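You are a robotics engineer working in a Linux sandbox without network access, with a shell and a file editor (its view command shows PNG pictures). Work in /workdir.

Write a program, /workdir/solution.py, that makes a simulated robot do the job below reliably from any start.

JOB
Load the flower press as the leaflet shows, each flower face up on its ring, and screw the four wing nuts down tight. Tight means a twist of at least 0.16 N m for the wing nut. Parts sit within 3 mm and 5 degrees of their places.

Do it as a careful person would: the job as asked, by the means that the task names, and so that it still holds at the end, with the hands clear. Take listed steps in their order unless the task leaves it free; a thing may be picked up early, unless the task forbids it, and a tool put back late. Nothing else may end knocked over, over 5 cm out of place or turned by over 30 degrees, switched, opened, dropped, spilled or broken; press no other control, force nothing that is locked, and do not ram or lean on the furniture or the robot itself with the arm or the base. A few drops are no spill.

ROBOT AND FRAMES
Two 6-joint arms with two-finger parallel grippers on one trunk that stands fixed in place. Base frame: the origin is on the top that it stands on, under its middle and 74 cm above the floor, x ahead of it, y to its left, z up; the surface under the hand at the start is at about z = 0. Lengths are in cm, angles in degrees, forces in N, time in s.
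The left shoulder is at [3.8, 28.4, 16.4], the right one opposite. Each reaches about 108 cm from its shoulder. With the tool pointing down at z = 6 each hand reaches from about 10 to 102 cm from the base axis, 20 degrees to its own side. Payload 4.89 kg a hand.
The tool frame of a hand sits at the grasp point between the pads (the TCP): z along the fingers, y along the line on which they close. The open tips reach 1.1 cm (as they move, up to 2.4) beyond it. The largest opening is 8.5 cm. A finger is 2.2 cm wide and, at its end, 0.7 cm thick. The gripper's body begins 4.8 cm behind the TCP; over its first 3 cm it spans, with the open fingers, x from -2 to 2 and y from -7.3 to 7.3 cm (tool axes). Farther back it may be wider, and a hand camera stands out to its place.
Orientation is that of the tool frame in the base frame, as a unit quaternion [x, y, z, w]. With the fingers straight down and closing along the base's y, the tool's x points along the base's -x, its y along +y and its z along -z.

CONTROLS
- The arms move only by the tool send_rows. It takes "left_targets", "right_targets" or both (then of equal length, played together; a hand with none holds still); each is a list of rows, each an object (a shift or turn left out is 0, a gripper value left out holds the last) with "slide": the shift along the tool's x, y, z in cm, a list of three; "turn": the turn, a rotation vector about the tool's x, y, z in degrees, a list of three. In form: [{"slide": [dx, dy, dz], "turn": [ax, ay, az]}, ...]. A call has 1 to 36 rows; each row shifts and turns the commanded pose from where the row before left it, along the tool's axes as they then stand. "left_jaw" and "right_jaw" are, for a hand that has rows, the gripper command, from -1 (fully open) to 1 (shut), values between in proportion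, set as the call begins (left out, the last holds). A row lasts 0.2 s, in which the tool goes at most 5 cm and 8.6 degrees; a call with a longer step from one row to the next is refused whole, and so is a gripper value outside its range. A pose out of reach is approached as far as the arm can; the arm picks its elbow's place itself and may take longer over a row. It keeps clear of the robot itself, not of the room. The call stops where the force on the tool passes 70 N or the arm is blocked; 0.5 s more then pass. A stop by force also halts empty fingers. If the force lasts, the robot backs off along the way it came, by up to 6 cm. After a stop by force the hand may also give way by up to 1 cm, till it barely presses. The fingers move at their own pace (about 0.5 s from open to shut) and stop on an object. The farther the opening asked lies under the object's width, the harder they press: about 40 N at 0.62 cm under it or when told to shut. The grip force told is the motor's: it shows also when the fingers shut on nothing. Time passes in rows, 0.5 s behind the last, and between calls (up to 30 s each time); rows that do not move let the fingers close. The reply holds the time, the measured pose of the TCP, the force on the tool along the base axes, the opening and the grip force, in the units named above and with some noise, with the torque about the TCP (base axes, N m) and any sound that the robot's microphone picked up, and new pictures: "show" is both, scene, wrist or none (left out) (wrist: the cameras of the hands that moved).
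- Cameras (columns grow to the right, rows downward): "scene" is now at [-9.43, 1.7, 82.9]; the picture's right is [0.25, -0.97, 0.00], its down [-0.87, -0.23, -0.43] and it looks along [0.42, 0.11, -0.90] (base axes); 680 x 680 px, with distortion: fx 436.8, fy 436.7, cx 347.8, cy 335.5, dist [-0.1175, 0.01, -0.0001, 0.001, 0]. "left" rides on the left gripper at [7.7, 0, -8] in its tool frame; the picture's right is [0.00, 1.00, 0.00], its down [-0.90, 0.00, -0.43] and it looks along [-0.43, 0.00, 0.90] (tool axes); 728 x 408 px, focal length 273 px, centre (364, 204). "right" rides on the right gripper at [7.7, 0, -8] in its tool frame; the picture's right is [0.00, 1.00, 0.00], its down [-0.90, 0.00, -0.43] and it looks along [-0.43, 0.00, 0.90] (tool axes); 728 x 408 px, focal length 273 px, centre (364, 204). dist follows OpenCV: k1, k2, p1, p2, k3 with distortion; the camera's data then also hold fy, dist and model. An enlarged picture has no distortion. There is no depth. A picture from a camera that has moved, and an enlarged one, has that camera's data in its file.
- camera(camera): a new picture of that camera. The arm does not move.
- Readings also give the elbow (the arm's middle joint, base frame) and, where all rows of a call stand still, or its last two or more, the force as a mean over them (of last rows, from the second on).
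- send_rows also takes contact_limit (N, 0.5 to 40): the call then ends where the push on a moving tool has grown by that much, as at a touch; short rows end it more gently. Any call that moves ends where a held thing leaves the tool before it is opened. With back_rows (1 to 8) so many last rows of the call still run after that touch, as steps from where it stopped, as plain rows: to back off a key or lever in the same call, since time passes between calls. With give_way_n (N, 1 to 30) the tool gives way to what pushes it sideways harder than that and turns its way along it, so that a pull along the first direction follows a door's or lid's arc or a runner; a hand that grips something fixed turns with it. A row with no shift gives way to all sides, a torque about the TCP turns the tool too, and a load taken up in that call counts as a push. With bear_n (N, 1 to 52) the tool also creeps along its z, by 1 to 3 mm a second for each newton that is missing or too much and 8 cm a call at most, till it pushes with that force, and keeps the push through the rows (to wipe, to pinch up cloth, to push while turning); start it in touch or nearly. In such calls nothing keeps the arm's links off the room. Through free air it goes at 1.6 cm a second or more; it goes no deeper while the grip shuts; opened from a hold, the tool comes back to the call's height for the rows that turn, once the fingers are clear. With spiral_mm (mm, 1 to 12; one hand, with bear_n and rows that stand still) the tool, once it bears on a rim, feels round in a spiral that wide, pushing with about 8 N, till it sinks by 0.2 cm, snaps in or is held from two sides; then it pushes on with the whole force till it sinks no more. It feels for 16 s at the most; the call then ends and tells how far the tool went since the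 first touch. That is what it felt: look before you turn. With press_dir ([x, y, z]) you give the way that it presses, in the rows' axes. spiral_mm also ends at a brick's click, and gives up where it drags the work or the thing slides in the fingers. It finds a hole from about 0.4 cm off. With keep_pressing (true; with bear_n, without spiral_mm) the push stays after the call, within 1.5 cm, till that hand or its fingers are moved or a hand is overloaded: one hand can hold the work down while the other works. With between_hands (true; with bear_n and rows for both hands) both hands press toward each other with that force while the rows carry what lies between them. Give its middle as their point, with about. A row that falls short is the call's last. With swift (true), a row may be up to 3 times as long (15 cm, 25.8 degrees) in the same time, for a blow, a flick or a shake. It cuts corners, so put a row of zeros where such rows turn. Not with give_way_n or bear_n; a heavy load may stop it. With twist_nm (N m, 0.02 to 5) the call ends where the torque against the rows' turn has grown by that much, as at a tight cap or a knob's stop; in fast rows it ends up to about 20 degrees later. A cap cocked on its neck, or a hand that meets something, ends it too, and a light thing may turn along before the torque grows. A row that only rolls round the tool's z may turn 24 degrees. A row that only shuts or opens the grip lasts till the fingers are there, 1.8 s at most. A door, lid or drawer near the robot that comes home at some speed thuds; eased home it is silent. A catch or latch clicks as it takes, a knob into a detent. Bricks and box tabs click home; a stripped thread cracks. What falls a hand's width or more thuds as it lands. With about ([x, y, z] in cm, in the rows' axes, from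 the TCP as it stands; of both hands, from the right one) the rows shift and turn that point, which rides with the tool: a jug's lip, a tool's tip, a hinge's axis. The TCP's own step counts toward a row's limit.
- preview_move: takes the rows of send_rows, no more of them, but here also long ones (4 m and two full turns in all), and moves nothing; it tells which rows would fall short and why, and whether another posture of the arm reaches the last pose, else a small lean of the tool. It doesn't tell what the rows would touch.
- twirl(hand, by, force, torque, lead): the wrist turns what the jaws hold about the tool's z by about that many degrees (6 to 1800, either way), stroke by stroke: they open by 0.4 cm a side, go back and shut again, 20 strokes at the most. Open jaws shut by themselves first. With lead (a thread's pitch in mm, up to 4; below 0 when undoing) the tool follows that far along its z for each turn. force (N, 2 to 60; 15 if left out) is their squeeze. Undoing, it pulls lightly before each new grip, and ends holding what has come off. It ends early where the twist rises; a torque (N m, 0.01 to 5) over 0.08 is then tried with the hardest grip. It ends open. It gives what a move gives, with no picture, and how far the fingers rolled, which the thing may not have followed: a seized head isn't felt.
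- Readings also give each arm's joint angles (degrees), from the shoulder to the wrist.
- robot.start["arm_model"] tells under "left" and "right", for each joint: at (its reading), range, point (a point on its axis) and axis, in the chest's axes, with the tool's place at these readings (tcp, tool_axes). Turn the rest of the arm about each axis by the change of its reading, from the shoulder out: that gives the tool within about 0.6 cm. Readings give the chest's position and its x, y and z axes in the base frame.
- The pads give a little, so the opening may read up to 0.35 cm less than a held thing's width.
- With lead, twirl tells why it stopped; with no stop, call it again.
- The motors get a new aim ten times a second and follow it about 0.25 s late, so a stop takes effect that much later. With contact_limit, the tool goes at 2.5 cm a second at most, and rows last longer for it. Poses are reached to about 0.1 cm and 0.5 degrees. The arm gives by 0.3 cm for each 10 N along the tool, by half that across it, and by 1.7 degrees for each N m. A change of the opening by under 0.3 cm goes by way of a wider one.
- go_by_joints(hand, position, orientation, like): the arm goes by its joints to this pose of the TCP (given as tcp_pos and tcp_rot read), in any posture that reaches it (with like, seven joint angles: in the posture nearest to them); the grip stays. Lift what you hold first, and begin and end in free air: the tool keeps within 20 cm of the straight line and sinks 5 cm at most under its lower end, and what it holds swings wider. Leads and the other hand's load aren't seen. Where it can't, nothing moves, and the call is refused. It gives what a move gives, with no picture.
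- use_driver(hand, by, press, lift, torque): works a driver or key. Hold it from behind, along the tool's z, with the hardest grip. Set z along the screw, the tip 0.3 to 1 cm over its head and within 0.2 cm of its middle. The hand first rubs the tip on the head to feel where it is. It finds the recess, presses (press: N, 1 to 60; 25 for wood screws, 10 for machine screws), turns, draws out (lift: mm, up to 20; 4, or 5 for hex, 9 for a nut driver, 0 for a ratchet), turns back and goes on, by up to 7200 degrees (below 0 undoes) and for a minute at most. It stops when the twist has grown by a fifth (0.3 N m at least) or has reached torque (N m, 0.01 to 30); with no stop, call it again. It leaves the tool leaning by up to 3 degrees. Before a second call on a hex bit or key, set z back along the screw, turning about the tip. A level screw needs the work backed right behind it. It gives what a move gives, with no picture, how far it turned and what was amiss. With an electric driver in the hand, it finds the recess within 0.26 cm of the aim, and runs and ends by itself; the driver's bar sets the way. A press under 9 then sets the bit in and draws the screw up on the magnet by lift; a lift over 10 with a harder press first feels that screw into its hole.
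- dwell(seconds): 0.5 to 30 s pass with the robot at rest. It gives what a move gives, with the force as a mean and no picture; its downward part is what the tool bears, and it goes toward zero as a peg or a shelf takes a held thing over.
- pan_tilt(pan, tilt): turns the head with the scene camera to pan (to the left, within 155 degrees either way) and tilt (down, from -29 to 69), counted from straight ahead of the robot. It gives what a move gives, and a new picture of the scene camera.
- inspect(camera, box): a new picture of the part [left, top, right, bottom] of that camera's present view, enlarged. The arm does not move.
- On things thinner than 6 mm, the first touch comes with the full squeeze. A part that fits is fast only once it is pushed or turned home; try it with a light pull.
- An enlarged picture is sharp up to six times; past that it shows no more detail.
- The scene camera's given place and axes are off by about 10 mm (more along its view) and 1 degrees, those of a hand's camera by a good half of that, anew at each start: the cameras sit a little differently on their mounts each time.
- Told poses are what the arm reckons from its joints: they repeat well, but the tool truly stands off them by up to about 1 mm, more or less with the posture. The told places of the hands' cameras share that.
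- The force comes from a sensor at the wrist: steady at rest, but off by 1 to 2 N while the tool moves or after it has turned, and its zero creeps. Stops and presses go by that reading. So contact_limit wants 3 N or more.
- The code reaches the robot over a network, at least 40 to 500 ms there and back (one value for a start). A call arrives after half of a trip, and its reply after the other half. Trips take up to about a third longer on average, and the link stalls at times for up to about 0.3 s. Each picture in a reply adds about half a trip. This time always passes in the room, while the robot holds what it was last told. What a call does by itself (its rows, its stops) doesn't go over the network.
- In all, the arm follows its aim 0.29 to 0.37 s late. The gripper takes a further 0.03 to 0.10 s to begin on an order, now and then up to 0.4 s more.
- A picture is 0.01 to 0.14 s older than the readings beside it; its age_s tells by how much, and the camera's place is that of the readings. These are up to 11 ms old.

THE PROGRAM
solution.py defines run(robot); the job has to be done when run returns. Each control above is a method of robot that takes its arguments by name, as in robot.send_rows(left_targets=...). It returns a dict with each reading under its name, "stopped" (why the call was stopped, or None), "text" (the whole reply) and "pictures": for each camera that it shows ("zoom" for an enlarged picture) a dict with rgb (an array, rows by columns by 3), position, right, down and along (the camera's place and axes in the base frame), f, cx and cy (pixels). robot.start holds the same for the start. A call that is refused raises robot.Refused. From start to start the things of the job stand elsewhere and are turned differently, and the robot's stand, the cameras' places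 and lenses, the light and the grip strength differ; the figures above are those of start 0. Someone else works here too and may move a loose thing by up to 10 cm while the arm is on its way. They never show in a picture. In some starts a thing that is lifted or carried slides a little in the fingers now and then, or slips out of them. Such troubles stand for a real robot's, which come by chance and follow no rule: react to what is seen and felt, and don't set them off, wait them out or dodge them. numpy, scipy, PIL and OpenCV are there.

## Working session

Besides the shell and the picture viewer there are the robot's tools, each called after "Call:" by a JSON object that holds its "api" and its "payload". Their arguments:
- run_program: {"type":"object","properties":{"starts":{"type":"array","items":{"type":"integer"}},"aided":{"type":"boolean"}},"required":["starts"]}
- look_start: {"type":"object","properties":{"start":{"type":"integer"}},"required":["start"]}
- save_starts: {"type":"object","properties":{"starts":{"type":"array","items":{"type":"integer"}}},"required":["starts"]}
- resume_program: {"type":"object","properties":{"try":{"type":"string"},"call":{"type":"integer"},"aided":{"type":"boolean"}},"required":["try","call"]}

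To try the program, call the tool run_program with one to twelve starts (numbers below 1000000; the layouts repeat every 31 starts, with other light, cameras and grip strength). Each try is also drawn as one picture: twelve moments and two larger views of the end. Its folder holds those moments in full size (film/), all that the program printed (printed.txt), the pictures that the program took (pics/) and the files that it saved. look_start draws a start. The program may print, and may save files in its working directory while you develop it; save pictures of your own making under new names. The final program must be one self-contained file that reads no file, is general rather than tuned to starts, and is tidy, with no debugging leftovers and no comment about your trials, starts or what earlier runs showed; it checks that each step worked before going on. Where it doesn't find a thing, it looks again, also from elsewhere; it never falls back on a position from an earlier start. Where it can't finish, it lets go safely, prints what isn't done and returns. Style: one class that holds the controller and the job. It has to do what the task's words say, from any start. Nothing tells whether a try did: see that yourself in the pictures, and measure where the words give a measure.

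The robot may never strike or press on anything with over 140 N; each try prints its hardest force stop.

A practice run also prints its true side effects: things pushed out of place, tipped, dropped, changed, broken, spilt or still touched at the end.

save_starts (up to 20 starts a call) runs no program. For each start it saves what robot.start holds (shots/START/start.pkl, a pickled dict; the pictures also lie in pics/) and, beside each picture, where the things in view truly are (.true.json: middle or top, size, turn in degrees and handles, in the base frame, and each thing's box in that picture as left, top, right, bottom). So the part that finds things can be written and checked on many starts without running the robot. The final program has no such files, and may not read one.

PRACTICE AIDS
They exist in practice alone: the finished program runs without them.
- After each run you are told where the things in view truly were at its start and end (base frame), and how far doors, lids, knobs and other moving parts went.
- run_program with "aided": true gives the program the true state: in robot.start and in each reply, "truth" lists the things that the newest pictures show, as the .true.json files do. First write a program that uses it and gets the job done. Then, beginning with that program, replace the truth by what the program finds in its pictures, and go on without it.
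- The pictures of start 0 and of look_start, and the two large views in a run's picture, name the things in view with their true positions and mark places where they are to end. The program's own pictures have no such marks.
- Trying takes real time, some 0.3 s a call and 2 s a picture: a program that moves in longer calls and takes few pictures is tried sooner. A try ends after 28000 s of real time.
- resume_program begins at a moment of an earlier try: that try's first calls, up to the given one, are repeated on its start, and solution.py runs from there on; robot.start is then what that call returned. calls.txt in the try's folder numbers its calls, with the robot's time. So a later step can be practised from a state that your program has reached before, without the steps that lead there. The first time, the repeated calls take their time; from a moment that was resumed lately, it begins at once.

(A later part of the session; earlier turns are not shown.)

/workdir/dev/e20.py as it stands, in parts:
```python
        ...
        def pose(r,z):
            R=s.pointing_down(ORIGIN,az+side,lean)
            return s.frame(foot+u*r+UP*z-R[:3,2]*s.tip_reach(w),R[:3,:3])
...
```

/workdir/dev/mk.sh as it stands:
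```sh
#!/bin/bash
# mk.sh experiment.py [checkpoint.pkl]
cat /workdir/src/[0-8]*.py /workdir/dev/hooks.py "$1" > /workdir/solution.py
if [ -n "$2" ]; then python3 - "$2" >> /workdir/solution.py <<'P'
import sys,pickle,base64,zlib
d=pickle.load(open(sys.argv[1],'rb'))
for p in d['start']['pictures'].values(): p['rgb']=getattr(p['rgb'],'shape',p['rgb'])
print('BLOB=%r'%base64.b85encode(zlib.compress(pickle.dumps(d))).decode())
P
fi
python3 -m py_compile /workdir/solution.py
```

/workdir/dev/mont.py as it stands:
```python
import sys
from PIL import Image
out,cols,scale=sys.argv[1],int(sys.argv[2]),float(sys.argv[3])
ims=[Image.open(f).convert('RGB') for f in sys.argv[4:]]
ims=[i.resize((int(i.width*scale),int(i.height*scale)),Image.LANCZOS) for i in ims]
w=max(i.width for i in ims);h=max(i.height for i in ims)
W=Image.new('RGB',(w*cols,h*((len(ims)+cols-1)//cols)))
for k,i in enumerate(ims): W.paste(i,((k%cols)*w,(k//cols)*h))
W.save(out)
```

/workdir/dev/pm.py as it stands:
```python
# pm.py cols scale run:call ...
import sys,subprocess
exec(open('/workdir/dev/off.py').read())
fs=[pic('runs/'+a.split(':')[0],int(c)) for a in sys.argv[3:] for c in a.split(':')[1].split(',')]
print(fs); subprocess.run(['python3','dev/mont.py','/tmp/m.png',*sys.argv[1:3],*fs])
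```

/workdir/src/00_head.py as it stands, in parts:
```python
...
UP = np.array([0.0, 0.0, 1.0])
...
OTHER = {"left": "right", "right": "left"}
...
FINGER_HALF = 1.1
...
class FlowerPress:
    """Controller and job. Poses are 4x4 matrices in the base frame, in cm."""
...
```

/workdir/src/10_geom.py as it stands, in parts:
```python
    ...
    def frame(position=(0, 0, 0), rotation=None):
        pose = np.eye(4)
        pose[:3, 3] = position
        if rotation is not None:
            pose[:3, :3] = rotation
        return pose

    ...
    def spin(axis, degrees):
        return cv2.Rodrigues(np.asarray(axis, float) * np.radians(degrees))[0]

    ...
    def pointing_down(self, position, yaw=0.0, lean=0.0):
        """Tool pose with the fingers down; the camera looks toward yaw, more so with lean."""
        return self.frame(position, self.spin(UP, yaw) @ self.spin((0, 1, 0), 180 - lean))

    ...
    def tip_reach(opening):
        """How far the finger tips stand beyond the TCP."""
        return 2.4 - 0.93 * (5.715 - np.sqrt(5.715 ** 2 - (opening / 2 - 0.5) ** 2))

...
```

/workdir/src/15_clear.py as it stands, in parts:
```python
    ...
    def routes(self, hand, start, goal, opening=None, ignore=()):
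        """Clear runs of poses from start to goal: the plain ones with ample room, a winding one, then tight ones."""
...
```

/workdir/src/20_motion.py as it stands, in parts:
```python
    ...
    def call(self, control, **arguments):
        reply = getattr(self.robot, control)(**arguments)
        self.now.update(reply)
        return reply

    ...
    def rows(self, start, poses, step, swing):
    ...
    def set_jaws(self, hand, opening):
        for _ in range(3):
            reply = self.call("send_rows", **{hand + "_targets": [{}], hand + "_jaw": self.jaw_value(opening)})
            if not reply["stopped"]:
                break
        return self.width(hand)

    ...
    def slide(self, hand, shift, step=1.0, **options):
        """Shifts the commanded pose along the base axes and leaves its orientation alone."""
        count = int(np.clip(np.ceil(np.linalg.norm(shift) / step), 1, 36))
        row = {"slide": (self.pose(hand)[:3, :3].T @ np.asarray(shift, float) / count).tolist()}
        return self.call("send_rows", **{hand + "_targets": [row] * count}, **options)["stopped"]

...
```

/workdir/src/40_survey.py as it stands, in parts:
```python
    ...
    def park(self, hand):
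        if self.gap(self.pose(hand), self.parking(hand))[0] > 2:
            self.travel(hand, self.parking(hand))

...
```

View /tmp/m.png

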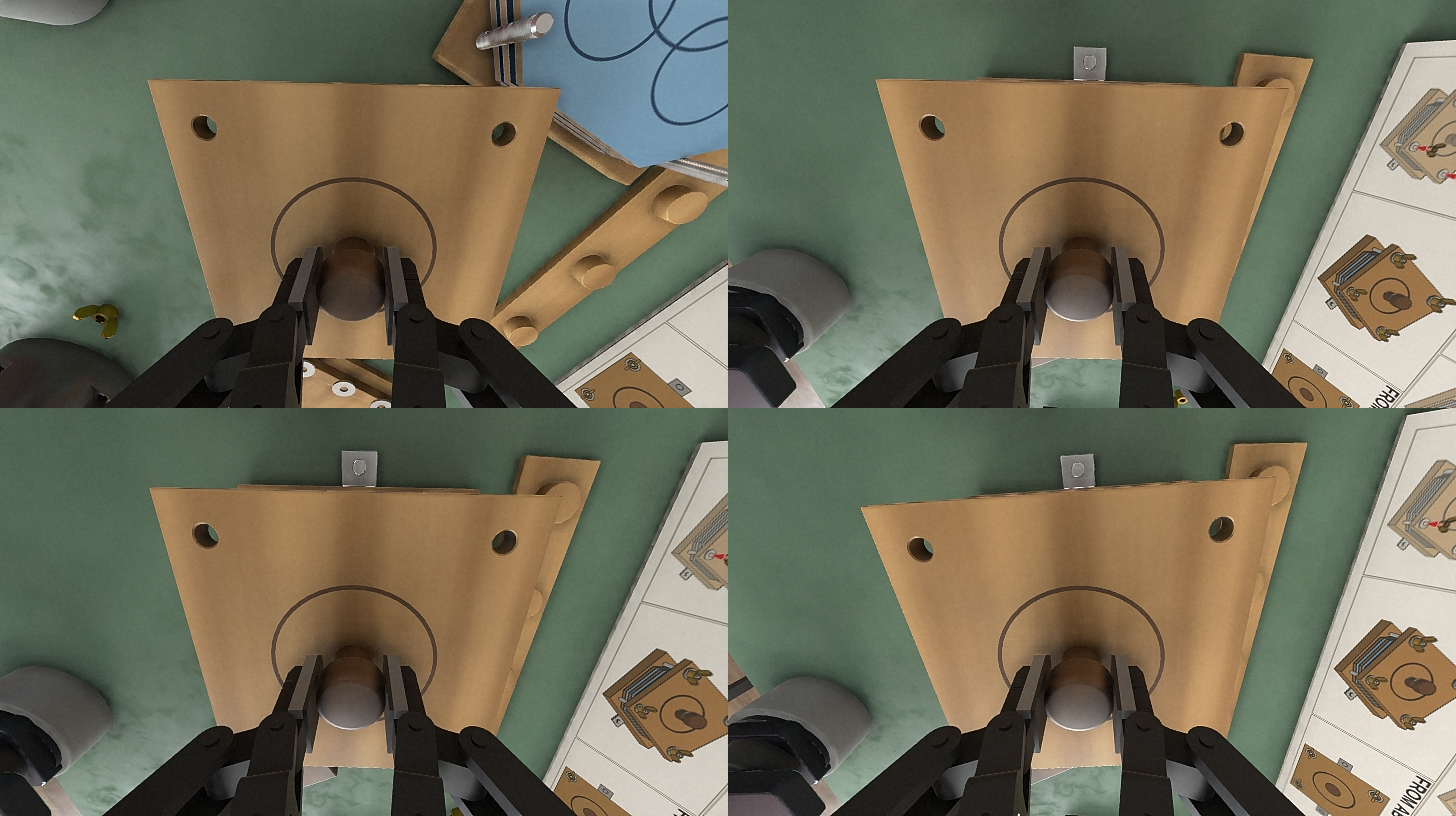

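```bash
cd /workdir && cat src/30_vision.py src/35_find.py; cat dev/off.py
```

```text
    # ------------------------------------------------------------ pictures

    @staticmethod
    def colours(rgb):
        """Lightness, redness and blueness, all as logarithms."""
        logs = np.log(rgb + 3)
        return logs.mean(axis=-1), logs[..., 0] - logs[..., 1], logs[..., 2] - logs[..., 1]

    def balance_colours(self, camera, picture):
        """Takes a camera's colour cast from the green table top."""
        light, red, blue = self.colours(cv2.GaussianBlur(picture["rgb"].astype(np.float32), (0, 0), 1.0))
        green = (red < -0.08) & (blue < 0.1) & (blue - red < 0.25) & (light > 3.6)
        if green.mean() > 0.05:
            self.gains[camera] = np.exp([TABLE_COLOUR[0] - np.median(red[green]), 0,
                                         TABLE_COLOUR[1] - np.median(blue[green])])

    def told_pose(self, picture):
        axes = np.array([picture["right"], picture["down"], picture["along"]]).T
        return self.frame(picture["position"], Rotation.from_matrix(axes).as_matrix())

    def view(self, camera, picture):
        """A picture in balanced colours, with its camera's corrected pose."""
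        rgb = cv2.GaussianBlur((picture["rgb"] * self.gains[camera]).astype(np.float32), (0, 0), 0.6)
        told = self.told_pose(picture)
        return SimpleNamespace(camera=camera, rgb=rgb, told=told, pose=told @ self.corrections[camera],
                               f=picture["f"], centre=np.array([picture["cx"], picture["cy"]]) - 0.5,
                               lens=picture.get("dist", (0, 0))[:2])

    def look(self, camera):
        self.whole[camera] = self.view(camera, self.call("camera", camera=camera)["pictures"][camera])
        return self.whole[camera]

    def zoom(self, camera, middle, radius):
        """An enlarged picture of what lies within radius of a point."""
        whole = self.whole[camera]
        whole.pose = (whole.told if camera == "scene" else self.pose(camera) @ self.mounts[camera]) @ self.corrections[camera]
        size = np.array(whole.rgb.shape[1::-1])
        depth = self.apply(np.linalg.inv(whole.pose), middle)[2]
        half = size / size[1] * np.clip(whole.f * radius / depth, size[1] / 12, size[1] / 2)
        centre = np.clip(self.project(whole, middle), half, size - half)
        box = [int(round(value)) for value in (*(centre - half), *(centre + half))]
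        return self.view(camera, self.call("inspect", camera=camera, box=box)["pictures"]["zoom"])

    def project(self, view, points):
        local = self.apply(np.linalg.inv(view.pose), points)
        plane = local[..., :2] / np.maximum(local[..., 2:], 1e-3)
        square = np.minimum((plane ** 2).sum(axis=-1, keepdims=True), 2.5)
        return view.f * plane * (1 + view.lens[0] * square + view.lens[1] * square ** 2) + view.centre

    def sample(self, view, points):
        """The colours at a 2-D array of places; nan outside the picture."""
        pixels = np.clip(self.project(view, points), -9, 9999).astype(np.float32)
        return cv2.remap(view.rgb, pixels[..., 0], pixels[..., 1], cv2.INTER_LINEAR,
                         borderMode=cv2.BORDER_CONSTANT, borderValue=(np.nan,) * 3)

    def chart(self, view, pose, half, cell):
        """The picture laid out on the xy plane of pose, with a mask for each colour."""
        steps = np.arange(-round(half / cell), round(half / cell) + 1) * cell
        local = np.stack([*np.meshgrid(steps, steps, indexing="ij"), np.zeros((len(steps),) * 2)], axis=-1)
        places = self.apply(pose, local)
        rgb = self.sample(view, places)
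        light, red, blue = self.colours(rgb)
        return SimpleNamespace(
            pose=pose, cell=cell, places=places, seen=np.isfinite(light), light=np.nan_to_num(light, nan=4.5),
            rgb=np.nan_to_num(rgb, nan=90),
            green=(red < -0.1) & (blue < -0.03) & (blue > -0.45) & (blue - red < 0.22),
            blue=(red < -0.1) & (blue - red >= 0.22),
            wood=(red > 0.1) & (red < 0.38) & (blue < -0.2) & (blue > -0.58),
            brown=(red >= 0.3) & (blue < -0.12) & (blue > -0.7),
            yellow=(blue <= -0.58) & (red < 0.4),
            brass=blue < -0.75,
            pink=(red > 0.65) & (blue > 0.1),
            grey=(np.abs(red) < 0.11) & (blue > -0.17) & (blue < 0.13))

    def table_chart(self, view, height):
        """A coarse chart of what a picture shows of the level at that height."""
        axis, camera = view.pose[:3, 2], view.pose[:3, 3]
        middle = camera + axis * (camera[2] - height) / max(-axis[2], 0.5)
        return self.chart(view, self.flat((*middle[:2], height)), min(1.3 * camera[2], 62), 0.16)

    @staticmethod
    def grid(chart, half):
        steps = np.arange(-round(half / chart.cell), round(half / chart.cell) + 1) * chart.cell
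        return np.meshgrid(steps, steps, indexing="ij")

    @staticmethod
    def cover(mask, shape):
        """For each cell, the mean of mask under a shape centred there."""
        return cv2.filter2D(mask.astype(np.float32), -1, shape.astype(np.float32) / shape.sum(),
                            borderType=cv2.BORDER_CONSTANT)

    def band(self, chart, mask, inner, outer):
        radius = np.hypot(*self.grid(chart, outer))
        return self.cover(mask, (radius >= inner) & (radius <= outer))

    @staticmethod
    def peaks(chart, score, least, apart):
        """Cells of the best scores, no two nearer than apart."""
        score, found = score.copy(), []
        while score.max() > least and len(found) < 10:
            cell = np.unravel_index(score.argmax(), score.shape)
            found.append(cell)
            score[np.linalg.norm(chart.places - chart.places[cell], axis=2) < apart] = -np.inf
        return found

    def best_turns(self, chart, score_at, half, turns, least, apart):
        """Poses where score_at(x, y), given a turned grid, is best."""
        x, y = self.grid(chart, half)
        scores = np.array([score_at(x * np.cos(a) + y * np.sin(a), y * np.cos(a) - x * np.sin(a))
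                           for a in np.radians(turns)])
        return [self.frame(chart.places[cell], chart.pose[:3, :3] @ self.spin(UP, turns[scores[:, *cell].argmax()]))
                for cell in self.peaks(chart, scores.max(axis=0), least, apart)]

    @staticmethod
    def dark_lines(chart):
        size = int(0.4 / chart.cell) * 2 + 1
        closed = cv2.morphologyEx(chart.light, cv2.MORPH_CLOSE, np.ones((size, size), np.uint8))
        return np.clip((closed - chart.light - 0.04) / 0.12, 0, 1)

    # ------------------------------------------------------- model fitting

    @staticmethod
    def circles(centres, radius, mix, depth=None, count=36):
        """Model curve: a dark line, or with depth the rim of a part that thick (of a hole, if radius < 0).

        mix weighs red, green and blue so that the sum rises from the part to what lies behind it.
        """
        angles = np.linspace(0, 2 * np.pi, count, endpoint=False)
        normals = np.c_[np.cos(angles), np.sin(angles), np.zeros(count)]
        points = np.vstack([np.asarray(centre, float) + radius * normals for centre in centres])
        return SimpleNamespace(points=points, normals=np.tile(normals, (len(centres), 1)), mix=mix, depth=depth)

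    def square(self, half, mix, depth):
        side = np.c_[np.full(20, half), np.linspace(0.8 - half, half - 0.8, 20), np.full(20, -BEVEL)]
        turns = [self.spin(UP, 90 * k).T for k in range(4)]
        return SimpleNamespace(points=np.vstack([side @ turn for turn in turns]), mix=mix, depth=depth,
                               normals=np.vstack([np.tile(turn[0], (20, 1)) for turn in turns]))

    def make_models(self):
        """Curves that each part shows, in the frame of the middle of its upper face."""
        corners = np.c_[CORNERS, np.zeros(4)]
        return {
            "pad": [self.circles(corners * RING_OFFSET, RING_RADIUS, LIGHTER),
                    self.circles([ORIGIN], MIDDLE_RING_RADIUS, LIGHTER)],
            "board": [self.circles([ORIGIN], BOARD_RING_RADIUS, LIGHTER, count=72),
                      self.square(BOARD_HALF, GREENER, BOARD_THICK - 2 * BEVEL)],
            "base": [self.square(BASE_HALF, GREENER, BASE_TOP - 2 * BEVEL)],
            "daisy": [self.circles([ORIGIN], 0.54, (0, 0, 1), 0)],
            "gerbera": [self.circles([ORIGIN], 0.73, (1, -1, 0), 0)],
            "washer": [self.circles([ORIGIN], WASHER_RADIUS, (0, 0, -1), 0, 48),
                       self.circles([ORIGIN], -WASHER_HOLE, (0, 0, -1), 0, 24)],
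        }

    def trace(self, view, model, pose, reach):
        """Searches across a model's curves; gives their points, normals and the rays to what was found."""
        steps = np.linspace(-reach, reach, 41)
        step, found = steps[1] - steps[0], [np.zeros((0, 3, 3))]
        camera = self.apply(np.linalg.inv(pose), view.pose[:3, 3])
        pixel = np.linalg.norm(camera) / view.f
        for curve in model:
            side_shows = ((camera - curve.points) * curve.normals).sum(axis=1) > 0
            points = curve.points - np.outer(side_shows, UP * (curve.depth or 0))
            profiles = self.sample(view, self.apply(
                pose, points[:, None] + steps[:, None] * curve.normals[:, None])) @ np.array(curve.mix, float)
            seen = np.isfinite(profiles).all(axis=1)
            if not seen.any():
                continue
            order, blur = (2, max(0.05, pixel)) if curve.depth is None else (1, pixel)
            sigma = max(1.0, blur / step)
            response = ndimage.gaussian_filter1d(profiles[seen], sigma, axis=1, order=order, mode="nearest") * sigma ** order
            best = response[:, 1:-1].argmax(axis=1) + 1
            before, peak, after = (response[np.arange(len(best)), best + k] for k in (-1, 0, 1))
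            offset = steps[best] + step * np.clip((before - after) / np.minimum(
                2 * (before - 2 * peak + after), -1e-9), -1, 1)
            points, normals = points[seen], curve.normals[seen]
            rays = self.apply(np.linalg.inv(view.pose) @ pose, points + offset[:, None] * normals)
            found.append(np.stack([points, normals, rays], axis=1)[peak > max(0.3 * np.percentile(peak, 70), 3.0)])
        return np.vstack(found).transpose(1, 0, 2)

    def misfit(self, traced, camera, pose):
        """How far each traced point lies off its curve, in cm."""
        points, normals, rays = traced
        local = np.linalg.inv(pose) @ camera
        rays = rays @ local[:3, :3].T
        hits = local[:3, 3] + rays * ((points[:, 2] - local[2, 3]) / rays[:, 2])[:, None]
        return ((hits - points) * normals).sum(axis=1)

    def nudged(self, pose, change):
        """pose after a shift (cm) and a turn (degrees) along its own axes."""
        return pose @ self.frame(change[:3], cv2.Rodrigues(np.radians(change[3:6]))[0])

    def fit(self, views, name, pose, free=LEVEL, reaches=(0.7, 0.4, 0.2, 0.15)):
        """Fits a model's pose to pictures; also gives the share of its curves that was found there."""
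        model, free = self.models[name], np.eye(6)[free]
        for reach in reaches:
            traces = [self.trace(view, model, pose, reach) for view in views]
            if sum(len(traced[0]) for traced in traces) < 12:
                return pose, 0.0

            def errors(change):
                moved = self.nudged(pose, change @ free)
                return np.concatenate([self.misfit(traced, view.pose, moved) for traced, view in zip(traces, views)])

            solved = least_squares(errors, np.zeros(len(free)), loss="cauchy", f_scale=reach / 6, max_nfev=25)
            pose = self.nudged(pose, solved.x @ free)
        total = len(views) * sum(len(curve.points) for curve in model)
        return pose, (np.abs(solved.fun) < reaches[-1] / 3).sum() / total

    # ------------------------------------------------------------- finders

    def find_rings(self, chart):
        """Rough poses of the ring patterns of pads in a chart."""
        blue = self.band(chart, chart.blue, 0, 6.5) > 0.55
        lines = cv2.GaussianBlur(self.dark_lines(chart), (0, 0), 1.0)

        def score(x, y):
            rings = np.abs(np.hypot(np.abs(x) - RING_OFFSET, np.abs(y) - RING_OFFSET) - RING_RADIUS) < 0.15
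            return (self.cover(lines, rings) - self.cover(lines, np.hypot(x, y) < 6)) * blue

        return self.best_turns(chart, score, 6, range(0, 90, 6), 0.08, 9)

    def find_pads(self, view, height=BLOCK_TOP + PAD_THICK):
        """Poses of the upper faces of pads that lie near that height."""
        fits = [self.fit([view], "pad", pose, FLOATING) for pose in self.find_rings(self.table_chart(view, height))]
        return [pose for pose, share in fits if share > 0.55]

    def find_boards(self, view, height=BLOCK_TOP + BOARD_THICK):
        chart = self.table_chart(view, height)
        lines = self.dark_lines(chart)
        ring = self.band(chart, lines, BOARD_RING_RADIUS - 0.2, BOARD_RING_RADIUS + 0.2)
        score = (ring - self.band(chart, lines, 4.7, 6)) * (self.band(chart, chart.wood, 4.7, 7.5) > 0.6)
        fits = []
        for cell in self.peaks(chart, score, 0.12, 9):
            near = self.chart(view, self.flat(chart.places[cell]), 11.5, 0.16)
            x, y = self.grid(near, 11.5)
            turns = np.radians(np.arange(0, 90, 2))
            inside = [near.wood[np.maximum(np.abs(x * np.cos(a) + y * np.sin(a)),
                                           np.abs(y * np.cos(a) - x * np.sin(a))) < BOARD_HALF].mean() for a in turns]
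            pose = self.flat(chart.places[cell], np.degrees(turns[np.argmax(inside)]))
            fits.append(self.fit([view], "board", pose, FLOATING))
        return [pose for pose, share in fits if share > 0.5]

    def find_bases(self, view):
        chart = self.table_chart(view, BASE_TOP)
        plain = self.band(chart, self.dark_lines(chart), 0, 4.5) < 0.03

        def score(x, y):
            size = np.maximum(np.abs(x), np.abs(y))
            return plain * (self.cover(chart.wood, size < BASE_HALF - 0.3)
                            + self.cover(chart.green, (size > BASE_HALF + 0.5) & (size < BASE_HALF + 1.5)) / 2)

        poses = self.best_turns(chart, score, 13.5, range(-45, 45, 4), 1.1, 12)
        fits = [self.fit([view], "base", pose, FLOATING, (1.0, 0.6, 0.4, 0.3)) for pose in poses]
        return [pose for pose, share in fits if share > 0.4]

    @staticmethod
    def paper(chart):
        """Mask of the leaflet with its drawings, and of the wall."""
        bright = chart.grey & (chart.light > np.median(chart.light[chart.green]) + 0.1 if chart.green.any() else True)
        labels, _ = ndimage.label(ndimage.binary_closing(bright, iterations=int(0.35 / chart.cell)))
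        large = np.bincount(labels.ravel()) * chart.cell ** 2 > 80
        large[0] = False
        rest, _ = ndimage.label(~large[labels] & chart.seen)
        table = np.bincount(rest.ravel(), chart.green.ravel()) * chart.cell ** 2 > 15
        table[0] = False
        return ~table[rest] & chart.seen

    def find_daisies(self, view, height=FLOWER_TOP):
        chart = self.table_chart(view, height)
        score = np.minimum(self.band(chart, chart.yellow, 0, 0.4), self.band(chart, chart.grey, 0.85, 1.4))
        score -= self.band(chart, chart.grey, 2.3, 3.0)
        return [self.flat(chart.places[cell]) for cell in self.peaks(chart, score, 0.45, 3)]

    def find_gerberas(self, view, height=FLOWER_TOP):
        chart = self.table_chart(view, height)
        score = self.band(chart, chart.pink, 1.0, 2.3) - self.band(chart, chart.pink, 3.0, 3.6)
        return [self.flat(chart.places[cell]) for cell in self.peaks(chart, score, 0.6, 4)]

    def find_washers(self, view, height=WASHER_TOP):
        chart = self.table_chart(view, height)
        ground = chart.green | chart.wood | chart.brown | chart.blue
        score = (np.minimum(self.band(chart, chart.grey, 0.6, 1.0), self.band(chart, ground, 1.6, 2.1))
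                 - self.band(chart, chart.yellow, 0, 0.5))
        ring = self.band(chart, chart.light, 0.6, 1.0)
        score *= self.band(chart, chart.light ** 2, 0.6, 1.0) - ring ** 2 < 0.15 ** 2
        fits = [self.refine(view, "washer", self.flat(chart.places[cell])) for cell in self.peaks(chart, score, 0.65, 2.2)]
        return [pose for pose, share in fits if share > 0.6]

    def find_nuts(self, view, height=BOSS_HEIGHT):
        chart = self.table_chart(view, height)
        yellow = chart.yellow & (self.band(chart, chart.grey, 0, 1.5) < 0.45)
        labels, count = ndimage.label(ndimage.binary_dilation(yellow, iterations=2))
        poses = []
        for label in range(1, count + 1):
            blob = yellow & (labels == label)
            places = chart.places[blob]
            if 1.0 < len(places) * chart.cell ** 2 < 9 and chart.brass[blob].mean() > 0.15:
                wings = np.linalg.eigh(np.cov(places[:, :2].T))[1][:, 1]
                poses.append(self.flat(places.mean(axis=0), np.degrees(np.arctan2(wings[1], wings[0]))))
        return poses

    def find_flat_ring(self, view, pose, inner, outer, within):
        """The middle of a flat metal ring or disc near a pose, and how well it shows."""
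        cell = 0.015
        chart = self.chart(view, pose, within + outer + 0.1, cell)
        blur = max(1.2, 0.7 * self.gap(view.pose, pose)[0] / view.f / cell)
        slopes = ndimage.gaussian_gradient_magnitude(np.log(chart.rgb + 20), blur, axes=(0, 1))
        edges = np.minimum(slopes.max(axis=2) * blur / 0.03, 1)
        rims = np.mean([self.band(chart, edges, radius - cell, radius + cell) for radius in (inner, outer) if radius], axis=0)
        score = rims - self.band(chart, edges, inner and inner + 0.07, outer - 0.07)
        score *= np.linalg.norm(chart.places - pose[:3, 3], axis=2) < within
        best = np.unravel_index(score.argmax(), score.shape)
        return self.frame(chart.places[best], pose[:3, :3]), score[best]

    @staticmethod
    def table_top(chart):
        """Mask of the green table with all that stands on it."""
        labels, _ = ndimage.label(chart.green)
        large = np.bincount(labels.ravel()) * chart.cell ** 2 > 60
        large[0] = False
        hull = np.zeros(labels.shape, np.uint8)
        if large.any():
            cv2.fillConvexPoly(hull, cv2.convexHull(np.argwhere(large[labels])[:, ::-1].astype(np.int32)), 1)
        return hull > 0

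    def find_pots(self, view):
        chart = self.table_chart(view, POT_TOP)
        score = self.band(chart, chart.brown, 0, POT_RADIUS)
        return [self.flat(chart.places[cell]) for cell in self.peaks(chart, score, 0.85, 3 * POT_RADIUS)]

    def find_leaflets(self, view):
        """Poses of the leaflet's face, from the middle of its foot line."""
        chart = self.table_chart(view, 0)
        paper = self.paper(chart)

        def score(x, y):
            behind, within = (x > 0) & (x < 2), np.abs(y) < LEAFLET_HALF
            ends = behind & ~within & (np.abs(y) < LEAFLET_HALF + 4)
            return (self.cover(paper, behind & within) + self.cover(chart.green, ends) / 2
                    + self.cover(chart.green | chart.wood | chart.brown, (x > -2) & (x <= 0) & within))

        feet = self.best_turns(chart, score, LEAFLET_HALF + 4, range(-24, 25, 2), 1.8, 200)
        return [self.nudged(foot, (0, 0, 0, 0, -LEAFLET_SLOPE, 0)) for foot in feet]

import glob,json,pickle,numpy as np
src=''.join(open(f).read() for f in sorted(glob.glob('/workdir/src/[0-8]*.py')))
exec(compile(src,'sol','exec'))
class Fake:
    class Refused(Exception): pass
    def __init__(s,n): s.start=pickle.load(open(f'/workdir/shots/{n}/start.pkl','rb'))
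def things(n):
    T={}
    for c in ['scene','left','right']:
        for t in json.load(open(f'/workdir/shots/{n}/pics/000_{c}.true.json'))['things']: T[(t['name'],tuple(t['centre']))]=t
    return list(T.values())
from PIL import Image
def load(path):
    j=json.load(open(path[:-4]+'.json')); j['rgb']=np.array(Image.open(path).convert('RGB')); return j
def replay(run):
    """FlowerPress on a finished run's start pictures."""
    n=int(run.rstrip('/').split('start')[-1]); f=Fake(n if n<16 else 0)
    f.start['pictures']={c:load(f'{run}/pics/000_{c}.png') for c in('scene','left','right')}
    return FlowerPress(f)
np.set_printoptions(precision=2,suppress=True,linewidth=200)
FlowerPress.debug=lambda s,*a: print(*[round(float(x),3) if isinstance(x,(float,np.floating)) else x for x in a])
def from_ck(path):
    d=pickle.load(open(path,'rb')); f=Fake(0); st=d.pop('start'); [p.update(rgb=np.zeros(p['rgb'],np.uint8)) for p in st['pictures'].values() if isinstance(p['rgb'],tuple)]; f.start.update(st); s=FlowerPress(f); s.whole['scene'].told=d.pop('told',None); s.__dict__.update(d); return s

def put(s,h,pose,w=8.5):
    j=s.inverse(h,pose); a=np.zeros(7); a[s.arms[h].real]=j
    s.now[h+'_joint angles']=a; s.now[h+'_tcp_pos']=pose[:3,3]; s.now[h+'_tcp_rot']=Rotation.from_matrix(pose[:3,:3]).as_quat(); s.now[h+'_width']=w
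def parked(s):
    for h in s.arms:
        put(s,h,s.parking(h))
def pic(run,call):
    calls=[int(l.split()[0][1:]) for l in open(f'{run}/text.txt') if l.split()[1] in('inspect','camera','pan_tilt')]
    fs=sorted((f for f in glob.glob(f'{run}/pics/*.png') if '/000_' not in f),key=lambda f:int(f.split('/')[-1].split('_')[0]))
    assert len(fs)==len(calls),(len(fs),len(calls))
    return fs[max(i for i,c in enumerate(calls) if c<=call)]
def pic(run,call):
    calls=[int(l.split()[0][1:]) for l in open(f'{run}/text.txt') if l.split()[1] in('inspect','camera','pan_tilt')]
    fs=sorted((f for f in glob.glob(f'{run}/pics/*.png') if '/000_' not in f),key=lambda f:int(f.split('/')[-1].split('_')[0]))
    fs=fs[len(fs)-len(calls):]
    return fs[max(i for i,c in enumerate(calls) if c<=call)]
```

```bash
cd /workdir && python3 - <<'E'
import glob,re,numpy as np
for d in sorted(glob.glob('runs/04[7-9]_*')+glob.glob('runs/05*')):
    try: L=open(d+'/log.txt').read().splitlines()
    except: continue
    out=[];prev=None
    for l in L:
        m=re.search(r'#(\d+)\] in hand (\w+) ([\d.]+) \[(.*)\]',l)
        if 'gripped' in l: prev=0
        if m:
            v=np.array(m[4].split(),float); prev=(prev or 0)+1
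            if m[2]!='board' and prev>=2 and (np.hypot(*v[:2])>0.17 or float(m[3])<0.55): out.append((m[1],m[2],m[3],v[:2].tolist()))
    print(d,out)
E
grep -h "left the tool" runs/04[5-9]*/text.txt runs/05*/text.txt | cut -c1-250 | head; python3 dev/pm.py 2 0.8 052_start1:555,559
```

```text
runs/047_start0 [('371', 'washer', '0.931', [-0.31, 0.02]), ('508', 'washer', '0.931', [-0.2, -0.02])]
runs/047_start1 []
runs/047_start11 []
runs/047_start13 []
runs/047_start14 [('200', 'daisy', '0.833', [-0.26, 0.01])]
runs/047_start2 [('465', 'washer', '0.708', [0.11, 0.14])]
runs/047_start4 [('399', 'washer', '0.528', [-0.16, -0.01]), ('407', 'washer', '0.528', [0.0, -0.03]), ('415', 'washer', '0.5', [-0.03, 0.05]), ('421', 'washer', '0.514', [0.0, 0.02]), ('427', 'washer', '0.514', [0.05, -0.02])]
runs/047_start6 []
runs/048_start6 []
runs/049_start1 []
runs/049_start11 []
runs/049_start13 []
runs/049_start3 []
runs/049_start4 []
runs/049_start5 []
runs/049_start7 [('145', 'daisy', '0.806', [-0.02, 0.17])]
runs/049_start8 []
runs/052_start1 []
runs/052_start10 []
runs/052_start12 [('621', 'nut', '0.431', [-0.09, -0.15])]
runs/052_start13 [('563', 'nut', '0.529', [0.03, 0.02])]
runs/052_start15 []
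runs/052_start3 []
runs/052_start5 []
runs/052_start9 []
#661 send_rows {'right_targets': 30, 'twist_nm': 0.17} r=[36.66, 9.18, 9.44] j=[46.0, 21.8, 0.0, 102.7, 124.6, 89.8, -54.1] w=3.16 F=[0.1, 0.6, 0.3] right joints allow a turn about the tool's z of: [230.0, -120.0] | stopped in row 8 (right hand): the
#627 send_rows {'right_targets': 3} r=[17.26, -28.69, 4.67] j=[23.2, -25.7, 0.0, 154.7, 114.1, 103.4, -41.0] w=3.31 F=[0.5, 0.1, 0.3] right joints allow a turn about the tool's z of: [210.0, -130.0] | stopped in row 3 (right hand): the held thing lef
#575 send_rows {'right_targets': 3} r=[56.59, -24.61, 7.49] j=[-4.3, 17.3, 0.0, 113.0, 122.1, 71.4, 65.2] w=3.31 F=[-0.5, 0.0, 0.1] right joints allow a turn about the tool's z of: [110.0, -240.0] | stopped in row 3 (right hand): the held thing left 
#666 send_rows {'left_targets': 5, 'twist_nm': 0.2} l=[36.91, 9.52, 9.48] j=[33.9, 5.2, 0.0, 125.0, 130.1, 98.7, -16.3] w=2.07 F=[-3.0, -1.7, -0.2] left joints allow a turn about the tool's z of: [160.0, -180.0] | stopped in row 5 (left hand): the he
#490 send_rows {'right_targets': 3} r=[18.87, 0.48, 5.51] j=[55.5, 7.8, 0.0, 129.5, 137.1, 89.9, -73.6] w=3.29 F=[-0.1, 0.8, 0.2] right joints allow a turn about the tool's z of: [240.0, -100.0] | stopped in row 3 (right hand): the held thing left th
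#514 send_rows {'right_targets': 3} r=[18.86, 0.46, 5.45] j=[55.5, 7.8, 0.0, 129.5, 137.1, 89.9, -73.9] w=3.29 F=[0.0, 0.5, -0.2] right joints allow a turn about the tool's z of: [240.0, -100.0] | stopped in row 3 (right hand): the held thing left th
#538 send_rows {'right_targets': 3} r=[18.91, 0.48, 5.05] j=[55.4, 8.3, 0.0, 129.7, 137.9, 89.7, -74.8] w=3.29 F=[-0.1, -0.4, 0.4] right joints allow a turn about the tool's z of: [250.0, -100.0] | stopped in row 3 (right hand): the held thing left t
#562 send_rows {'right_targets': 3} r=[18.96, 0.53, 5.09] j=[55.6, 8.4, 0.0, 129.7, 138.1, 90.2, -74.1] w=3.24 F=[0.8, 0.2, 0.7] right joints allow a turn about the tool's z of: [250.0, -100.0] | stopped in row 3 (right hand): the held thing left the
#586 send_rows {'right_targets': 3} r=[19.02, 0.55, 5.38] j=[55.5, 8.0, 0.0, 129.7, 138.1, 90.0, -73.8] w=3.24 F=[-0.3, -0.1, -0.3] right joints allow a turn about the tool's z of: [240.0, -100.0] | stopped in row 3 (right hand): the held thing left 
#610 send_rows {'right_targets': 3} r=[19.07, 0.54, 5.3] j=[55.5, 8.2, 0.0, 129.4, 137.6, 90.1, -73.4] w=3.29 F=[-0.4, 0.1, -0.8] right joints allow a turn about the tool's z of: [240.0, -100.0] | stopped in row 3 (right hand): the held thing left th
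['runs/052_start1/pics/603_zoom.png', 'runs/052_start1/pics/607_zoom.png']
```

View /tmp/m.png

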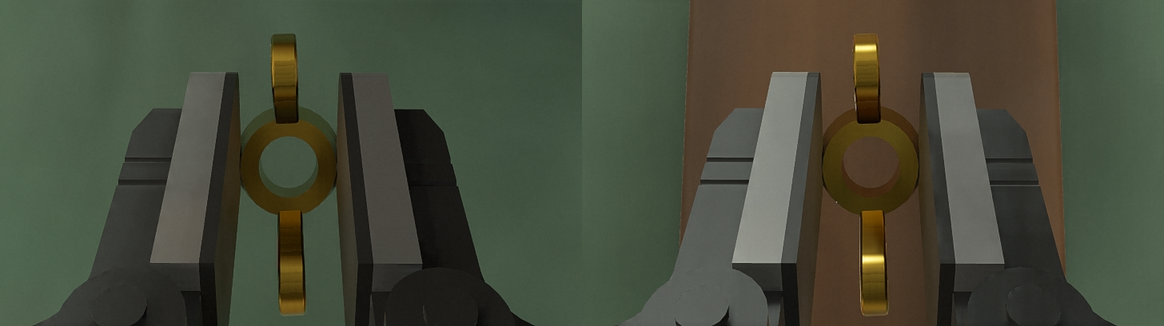

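```bash
cd /workdir && awk '/pick nut left \[ 15.47/{f=1} f' runs/052_start1/log.txt | head -8 | cut -c1-220; sed -n '/^#855 /,/^#866 /p' runs/052_start1/text.txt | cut -c1-330; grep -c preview runs/052_start1/log.txt; awk '/SETBACK a nut is not/{f=1} f' runs/052_start1/log.txt | grep preview | head -14 | cut -c1-200; cat dev/b8.py; cat dev/bench.py | head -30
```

```text
[1085s #855] pick nut left [ 15.47 -37.32   1.  ] nut 366.169 -62 1.002 145
[1107s #860] sight nut 0.77 [ 15.29 -37.73   1.  ] 95.515
[1107s #861] preview left [ 16.47 -37.6    7.02] row 5 (row 5: the arm would meet the robot's body; short by 1.3 cm and 0.0 degrees
[1107s #862] preview left [ 16.47 -37.6    7.02] row 4 (row 4: the arm would meet the robot's body; short by 1.3 cm and 0.0 degrees
[1107s #863] preview left [ 16.47 -37.6    7.02] row 3 (row 3: the arm would meet the robot's body; short by 1.3 cm and 0.0 degrees
[1107s #864] preview left [ 16.47 -37.6    7.02] row 5 (row 5: the arm would meet the robot's body; short by 1.3 cm and 0.0 degrees
[1107s #865] preview left [ 16.47 -37.6    7.02] row 4 (row 4: the arm would meet the robot's body; short by 1.3 cm and 0.0 degrees
[1107s #865] SETBACK the left hand has no clear way to [ 16. -38.   7.]
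#855 preview_move {'left_targets': 36} l=None j=None w=None F=None every row is in reach
#856 preview_move {'left_targets': 36} l=None j=None w=None F=None every row is in reach
#857 send_rows {'left_targets': 36, 'left_jaw': -0.18823529411764706} l=[46.74, 77.19, 33.84] j=[-68.3, 23.6, 0.0, 65.6, 43.0, 61.9, 14.2] w=5.12 F=[3.0, 5.1, -3.4] left joints allow a turn about the tool's z of: [190.0, -160.0]
#858 send_rows {'left_targets': 36, 'left_jaw': -0.18823529411764706} l=[40.79, -30.78, 16.91] j=[41.1, 60.0, 0.0, 33.5, 55.0, 40.0, 38.9] w=5.12 F=[2.0, 3.7, -1.5] left joints allow a turn about the tool's z of: [210.0, -130.0]
#859 send_rows {'left_targets': 5, 'left_jaw': -0.18823529411764706} l=[24.66, -36.06, 11.78] j=[53.3, 64.4, 0.0, 32.3, 53.5, 40.8, 39.4] w=5.12 F=[1.9, 4.4, -2.4] left joints allow a turn about the tool's z of: [210.0, -130.0]
#860 inspect {'camera': 'left', 'box': [257, 174, 466, 291]} 3.48 times; it has an f, cx and cy of its own
#861 preview_move {'left_targets': 6} l=None j=None w=None F=None left hand would fall short: row 5 (row 5: the arm would meet the robot's body; short by 1.3 cm and 0.0 degrees; no clear posture reaches the last pose from here)
#862 preview_move {'left_targets': 5} l=None j=None w=None F=None left hand would fall short: row 4 (row 4: the arm would meet the robot's body; short by 1.3 cm and 0.0 degrees; no clear posture reaches the last pose from here)
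#863 preview_move {'left_targets': 3} l=None j=None w=None F=None left hand would fall short: row 3 (row 3: the arm would meet the robot's body; short by 1.3 cm and 0.0 degrees; no clear posture reaches the last pose from here)
#864 preview_move {'left_targets': 6} l=None j=None w=None F=None left hand would fall short: row 5 (row 5: the arm would meet the robot's body; short by 1.3 cm and 0.0 degrees; no clear posture reaches the last pose from here)
#865 preview_move {'left_targets': 5} l=None j=None w=None F=None left hand would fall short: row 4 (row 4: the arm would meet the robot's body; short by 1.3 cm and 0.0 degrees; no clear posture reaches the last pose from here)
#866 send_rows {'left_targets': 1, 'left_jaw': -0.3929411764705881} l=[24.66, -36.06, 11.78] j=[53.3, 64.3, 0.0, 32.5, 53.6, 40.7, 39.4] w=5.92 F=[1.9, 4.2, -1.9] left_mean force: [1.84, 4.19, -1.86] | right_mean force: [7.01, -0.38, 4.98] | left joints allow a turn about the tool's z of: [210.0, -130.0]
276
[798s #625] preview right [ 16.65 -37.19   2.52]  row 14, 15 (row 14: the arm would meet the robot's body; short by 1.1 cm and 0.0 
[798s #626] preview right [ 16.76 -37.18   2.24]  row 14, 15 (row 14: the arm would meet the robot's body; short by 1.0 cm and 0.0 
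[798s #627] preview right [ 16.04 -36.35   2.6 ]  row 15, 16 (row 15: the arm would meet the robot's body; short by 2.3 cm and 0.0 
[798s #628] preview right [ 16.15 -36.17   2.32]  row 15, 16 (row 15: the arm would meet the robot's body; short by 2.2 cm and 0.0 
[798s #629] preview right [ 16.21 -36.07   2.01]  row 16, 17 (row 16: the arm would meet the robot's body; short by 2.2 cm and 0.0 
[798s #630] preview right [ 16.65 -37.44   2.52]  row 14, 15 (row 14: the arm would meet the robot's body; short by 1.7 cm and 0.0 
[798s #631] preview right [ 16.76 -37.45   2.24]  row 14, 15 (row 14: the arm would meet the robot's body; short by 1.6 cm and 0.0 
[798s #632] preview right [ 15.58 -36.2    2.6 ]  row 17, 18 (row 17: the arm would meet the robot's body; short by 3.9 cm and 0.0 
[798s #633] preview right [ 15.6  -35.99   2.32]  row 18, 19 (row 18: the arm would meet the robot's body; short by 3.9 cm and 0.0 
[798s #634] preview right [ 15.61 -35.87   2.01]  row 19, 20 (row 19: the arm would meet the robot's body; short by 4.0 cm and 0.0 
[798s #635] preview left [ 16.76 -37.18   2.24] row 33, 34 (row 33: the arm would meet the other arm; short by 6.9 cm and 0.0 degr
[806s #638] preview right [ 16.65 -37.19   2.52]  row 14, 15 (row 14: the arm would meet the robot's body; short by 1.1 cm and 0.0 
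[806s #639] preview right [ 16.76 -37.18   2.24]  row 14, 15 (row 14: the arm would meet the robot's body; short by 1.0 cm and 0.0 
[806s #640] preview right [ 16.04 -36.35   2.6 ]  row 15, 16 (row 15: the arm would meet the robot's body; short by 2.3 cm and 0.0 
exec(open('/workdir/dev/bench.py').read())
s=from_ck(glob.glob('runs/049_start1/ck_s8*')[0]); parked(s)
print([(t.kind,t.pose[:2,3].round().tolist()) for t in s.things if t.kind in('nut','washer','block','pot')])
nut=[t for t in s.known('nut') if abs(t.pose[0,3]-15)<2]
s.forget(*[t for t in s.known('nut') if t is not nut[0]])
for p in s.pick_plans(nut,LEANS)[:25]: print(p.hand,p.grip,round(s.wrap(p.yaw)),p.lean,round(p.room,1),round(p.merit,2),p.path[-1][:3,3])
for h in s.arms:
    put(s,h,s.pointing_down((30,0,15),20)); w=s.winding(h); put(s,h,s.nudged(s.pose(h),(0,0,0,0,0,30))); print(h,w,s.winding(h))
    for y in (0,50,100,150,200):
        p=s.straddle(h,SimpleNamespace(pose=s.flat((30,0,8),y)),10); s0=dict(s.now); put(s,h,p); print('  ',y,round(s.yaw_of(p)),round(s.winding(h))); s.now=s0
parked(s)
for p in s.pick_plans(nut,LEANS)[:25]:
    j=s.inverse(p.hand,p.path[-1]); u,a,t=s.spheres(p.hand,j,4); print(p.lean,(a[:,2]-a[:,3]).min().round(1),(t[:,2]-t[:,3]).round(1))
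exec(open('/workdir/dev/off.py').read())
KIND={'blotter pad':'pad','daisy head':'daisy','gerbera head':'gerbera','press top board':'board','washer':'washer','wing nut':'nut'}
def scene(n):
    s=FlowerPress(Fake(n)); view=s.whole['scene']
    b=s.find_bases(view)
    base=s.on_level(b[0],BASE_TOP,view) if b else None
    if base is None:
        return None
    base=s.flat(base[:3,3],s.wrap(s.yaw_of(base),90))
    s.stack,s.bolts=s.note('stack',base),s.note('bolts',base)
    s.press={'left':base,'right':base,'scene':base}
    for p in s.find_pots(view): s.note('pot',p)
    for p in s.find_leaflets(view):
        s.note('leaflet',p); s.note('wall',s.flat(s.apply(p,(LEAFLET_LENGTH,0,0))))
    for t in things(n):
        k=KIND.get(t['name'])
        if k:
            z={'pad':3.2,'daisy':2.3,'gerbera':2.3,'board':3.7,'washer':2.0}.get(k) or t['foot_top_z'][0]+1
            s.note(k,s.flat((*t['centre'][:2],z),t['yaw']))
            if k=='washer': s.rail=0
    parked(s)
    s.in_reach=lambda h,p:True
    def travel(h,g,o=None): put(s,h,g)
    s.travel=travel
    return s
def why(self,hand,poses,opening,ignore):
    other=OTHER[hand]; posture=self.inverse(other,self.parking(other))
    others=np.vstack(self.spheres(other,posture,8.5))
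    feet=np.array([(*arm.points[0][:2], z, 6.5) for arm in self.arms.values() for z in range(1, 18, 4)])
    mast = np.vstack([np.linspace((0, 0, 10, 2.2), (-14, 0, 80, 2.2), 24), (0, 0, 1, 5.5), (0, 0, 9, 5), (-7, 0, 10, 3)])
```

```bash
cd /workdir && cat > dev/e60.py <<'E'

import re
def run(robot):
    s=FlowerPress(robot)
    for h in s.arms: s.slide(h,(0,0,max(0,38-s.pose(h)[2,3])),step=4)
    foot=s.arms['right'].points[0]*(1,1,0)
    for hand in ('right','left'):
        s.swing=145 if hand=='left' else 0
        s.park(OTHER[hand]); s.swing=0; s.park(hand)
        for opening in (1.0,4.6,8.5):
            s.set_jaws(hand,opening)
            for th in (-20,25,60,90):
                out=[]
                for lean in (-20,-35,-50,-62,-72):
                    def P(r):
                        c=foot+s.spin(UP,th)@(r,0,0.4)
                        return s.pointing_down(c,th,lean)@s.frame((FINGER_HALF,0,-s.tip_reach(opening)))
                    route=next(s.routes(hand,s.pose(hand),P(16),opening,("table",)),None)
                    if route is None: out.append('noroute'); continue
                    idx=np.linspace(1,len(route)-1,14).round().astype(int)
                    rs=[14,13,12.5,12]+list(np.arange(11.6,5,-0.4))[:17]
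                    poses=[route[i] for i in idx]+[P(r) for r in rs]
                    t=s.call('preview_move',**{hand+'_targets':s.rows(s.pose(hand),poses,np.inf,np.inf)})['text']
                    m=re.search(r'\(row (\d+): ([^;]*);',t)
                    out.append(f"{rs[int(m[1])-15] if int(m[1])>=15 else -1:.1f} {m[2][-9:]}" if m else 'all')
                print(hand,opening,th,out)
E
dev/mk.sh dev/e60.py
```

```text
(no output)
```

Call:
{"api": "run_program", "payload": {"starts": [1]}}

```text
start 1: the program ran to its end; ended at 50 s after 114 calls; force stops 0; side effects: none; picture: runs/053_start1/film.png
truly, at the start (base frame, cm): blotter pad middle [21.0, 21.7, 2.9], turned -108.0 degrees; blotter pad middle [27.1, 46.5, 2.9], turned -72.0 degrees; blotter pad middle [49.8, 29.8, 2.9], turned -77.0 degrees; daisy head middle [45.7, 9.1, 2.3], turned -86.0 degrees; daisy head middle [46.2, 2.0, 2.3], turned -86.0 degrees; daisy head middle [46.6, -5.2, 2.3], turned -86.0 degrees; daisy head middle [47.1, -12.4, 2.3], turned -86.0 degrees; gerbera head middle [47.5, -20.4, 2.3], turned -86.0 degrees; press top board middle [17.8, -13.2, 4.6], turned -108.0 degrees; washer middle [32.1, -34.3, 1.9], turned -100.0 degrees; washer middle [37.0, -35.2, 1.9], turned -100.0 degrees; washer middle [41.9, -36.0, 1.9], turned -100.0 degrees; washer middle [46.8, -36.8, 1.9], turned -100.0 degrees; wing nut middle [34.1, -16.5, 1.0], turned -32.0 degrees; leaflet middle [62.2, -2.2, 13.3], turned -89.0 degrees; peg board middle [46.6, -5.6, 1.0], turned -86.0 degrees
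truly, at the end (base frame, cm): blotter pad middle [21.0, 21.7, 2.9], turned -108.0 degrees; blotter pad middle [27.1, 46.5, 2.9], turned -72.0 degrees; blotter pad middle [49.8, 29.8, 2.9], turned -77.0 degrees; daisy head middle [45.7, 9.1, 2.3], turned -86.0 degrees; daisy head middle [46.2, 2.0, 2.3], turned -86.0 degrees; daisy head middle [46.6, -5.2, 2.3], turned -86.0 degrees; daisy head middle [47.1, -12.4, 2.3], turned -86.0 degrees; gerbera head middle [47.5, -20.4, 2.3], turned -86.0 degrees; press top board middle [17.8, -13.2, 4.6], turned -108.0 degrees; washer middle [32.1, -34.3, 1.9], turned -100.0 degrees; washer middle [37.0, -35.2, 1.9], turned -100.0 degrees; washer middle [41.9, -36.0, 1.9], turned -100.0 degrees; washer middle [46.8, -36.8, 1.9], turned -100.0 degrees; wing nut middle [11.9, -30.8, 1.0], turned 92.0 degrees; wing nut middle [15.2, -37.8, 1.0], turned 96.0 degrees; wing nut middle [34.1, -16.5, 1.0], turned -32.0 degrees
right 1.0 -20 ["14.0 ot's body", "10.8 ot's body", "10.0 ot's body", "9.6 ot's body", "8.4 ot's body"]
right 1.0 25 ["14.0 ot's body", "10.4 ot's body", "9.2 ot's body", "8.8 ot's body", "7.6 ot's body"]
right 1.0 60 ["14.0 ot's body", "10.8 ot's body", "10.0 ot's body", "9.6 ot's body", "8.8 ot's body"]
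right 1.0 90 ["14.0 ot's body", "10.4 ot's body", "9.6 ot's body", "9.2 ot's body", "-1.0 ot's body"]
right 4.6 -20 ["14.0 ot's body", "10.4 ot's body", "10.0 ot's body", "9.2 ot's body", "8.4 ot's body"]
right 4.6 25 ["14.0 ot's body", "10.4 ot's body", "9.6 ot's body", "8.8 ot's body", "8.0 ot's body"]
right 4.6 60 ["14.0 ot's body", "10.4 ot's body", "10.0 ot's body", "9.2 ot's body", "8.4 ot's body"]
right 4.6 90 ["14.0 ot's body", "10.4 ot's body", "9.6 ot's body", "9.2 ot's body", "-1.0 ot's body"]
right 8.5 -20 ["-1.0 ot's body", "10.8 ot's body", "8.8 ot's body", "8.4 ot's body", "7.2 ot's body"]
right 8.5 25 ["-1.0 ot's body", "10.8 ot's body", "9.2 ot's body", "8.8 ot's body", "8.0 ot's body"]
right 8.5 60 ["-1.0 ot's body", "10.8 ot's body", "8.4 ot's body", "8.0 ot's body", "6.8 ot's body"]
right 8.5 90 ["-1.0 ot's body", "10.8 ot's body", "9.2 ot's body", "8.4 ot's body", "-1.0 ot's body"]
left 1.0 -20 ['noroute', 'noroute', 'noroute', 'noroute', 'noroute']
left 1.0 25 ['13.0 other arm', '9.6 other arm', "8.8 ot's body", "8.4 ot's body", "7.2 ot's body"]
left 1.0 60 ['13.0 other arm', "10.4 ot's body", "10.0 ot's body", "9.2 ot's body", "8.4 ot's body"]
left 1.0 90 ['13.0 other arm', "-1.0 ot's body", "-1.0 ot's body", 'noroute', 'noroute']
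left 4.6 -20 ['noroute', 'noroute', 'noroute', 'noroute', 'noroute']
left 4.6 25 ['13.0 other arm', "10.0 ot's body", "9.2 ot's body", "8.4 ot's body", "7.6 ot's body"]
left 4.6 60 ['13.0 other arm', "10.0 ot's body", "9.6 ot's body", "8.8 ot's body", "8.0 ot's body"]
left 4.6 90 ['13.0 other arm', "-1.0 ot's body", "-1.0 ot's body", 'noroute', 'noroute']
left 8.5 -20 ['noroute', 'noroute', 'noroute', 'noroute', 'noroute']
left 8.5 25 ['13.0 other arm', '10.0 other arm', "8.8 ot's body", "8.0 ot's body", "7.2 ot's body"]
left 8.5 60 ['13.0 other arm', '9.6 other arm', "8.0 ot's body", "7.2 ot's body", "6.4 ot's body"]
left 8.5 90 ['13.0 other arm', "-1.0 ot's body", "-1.0 ot's body", 'noroute', 'noroute']
```

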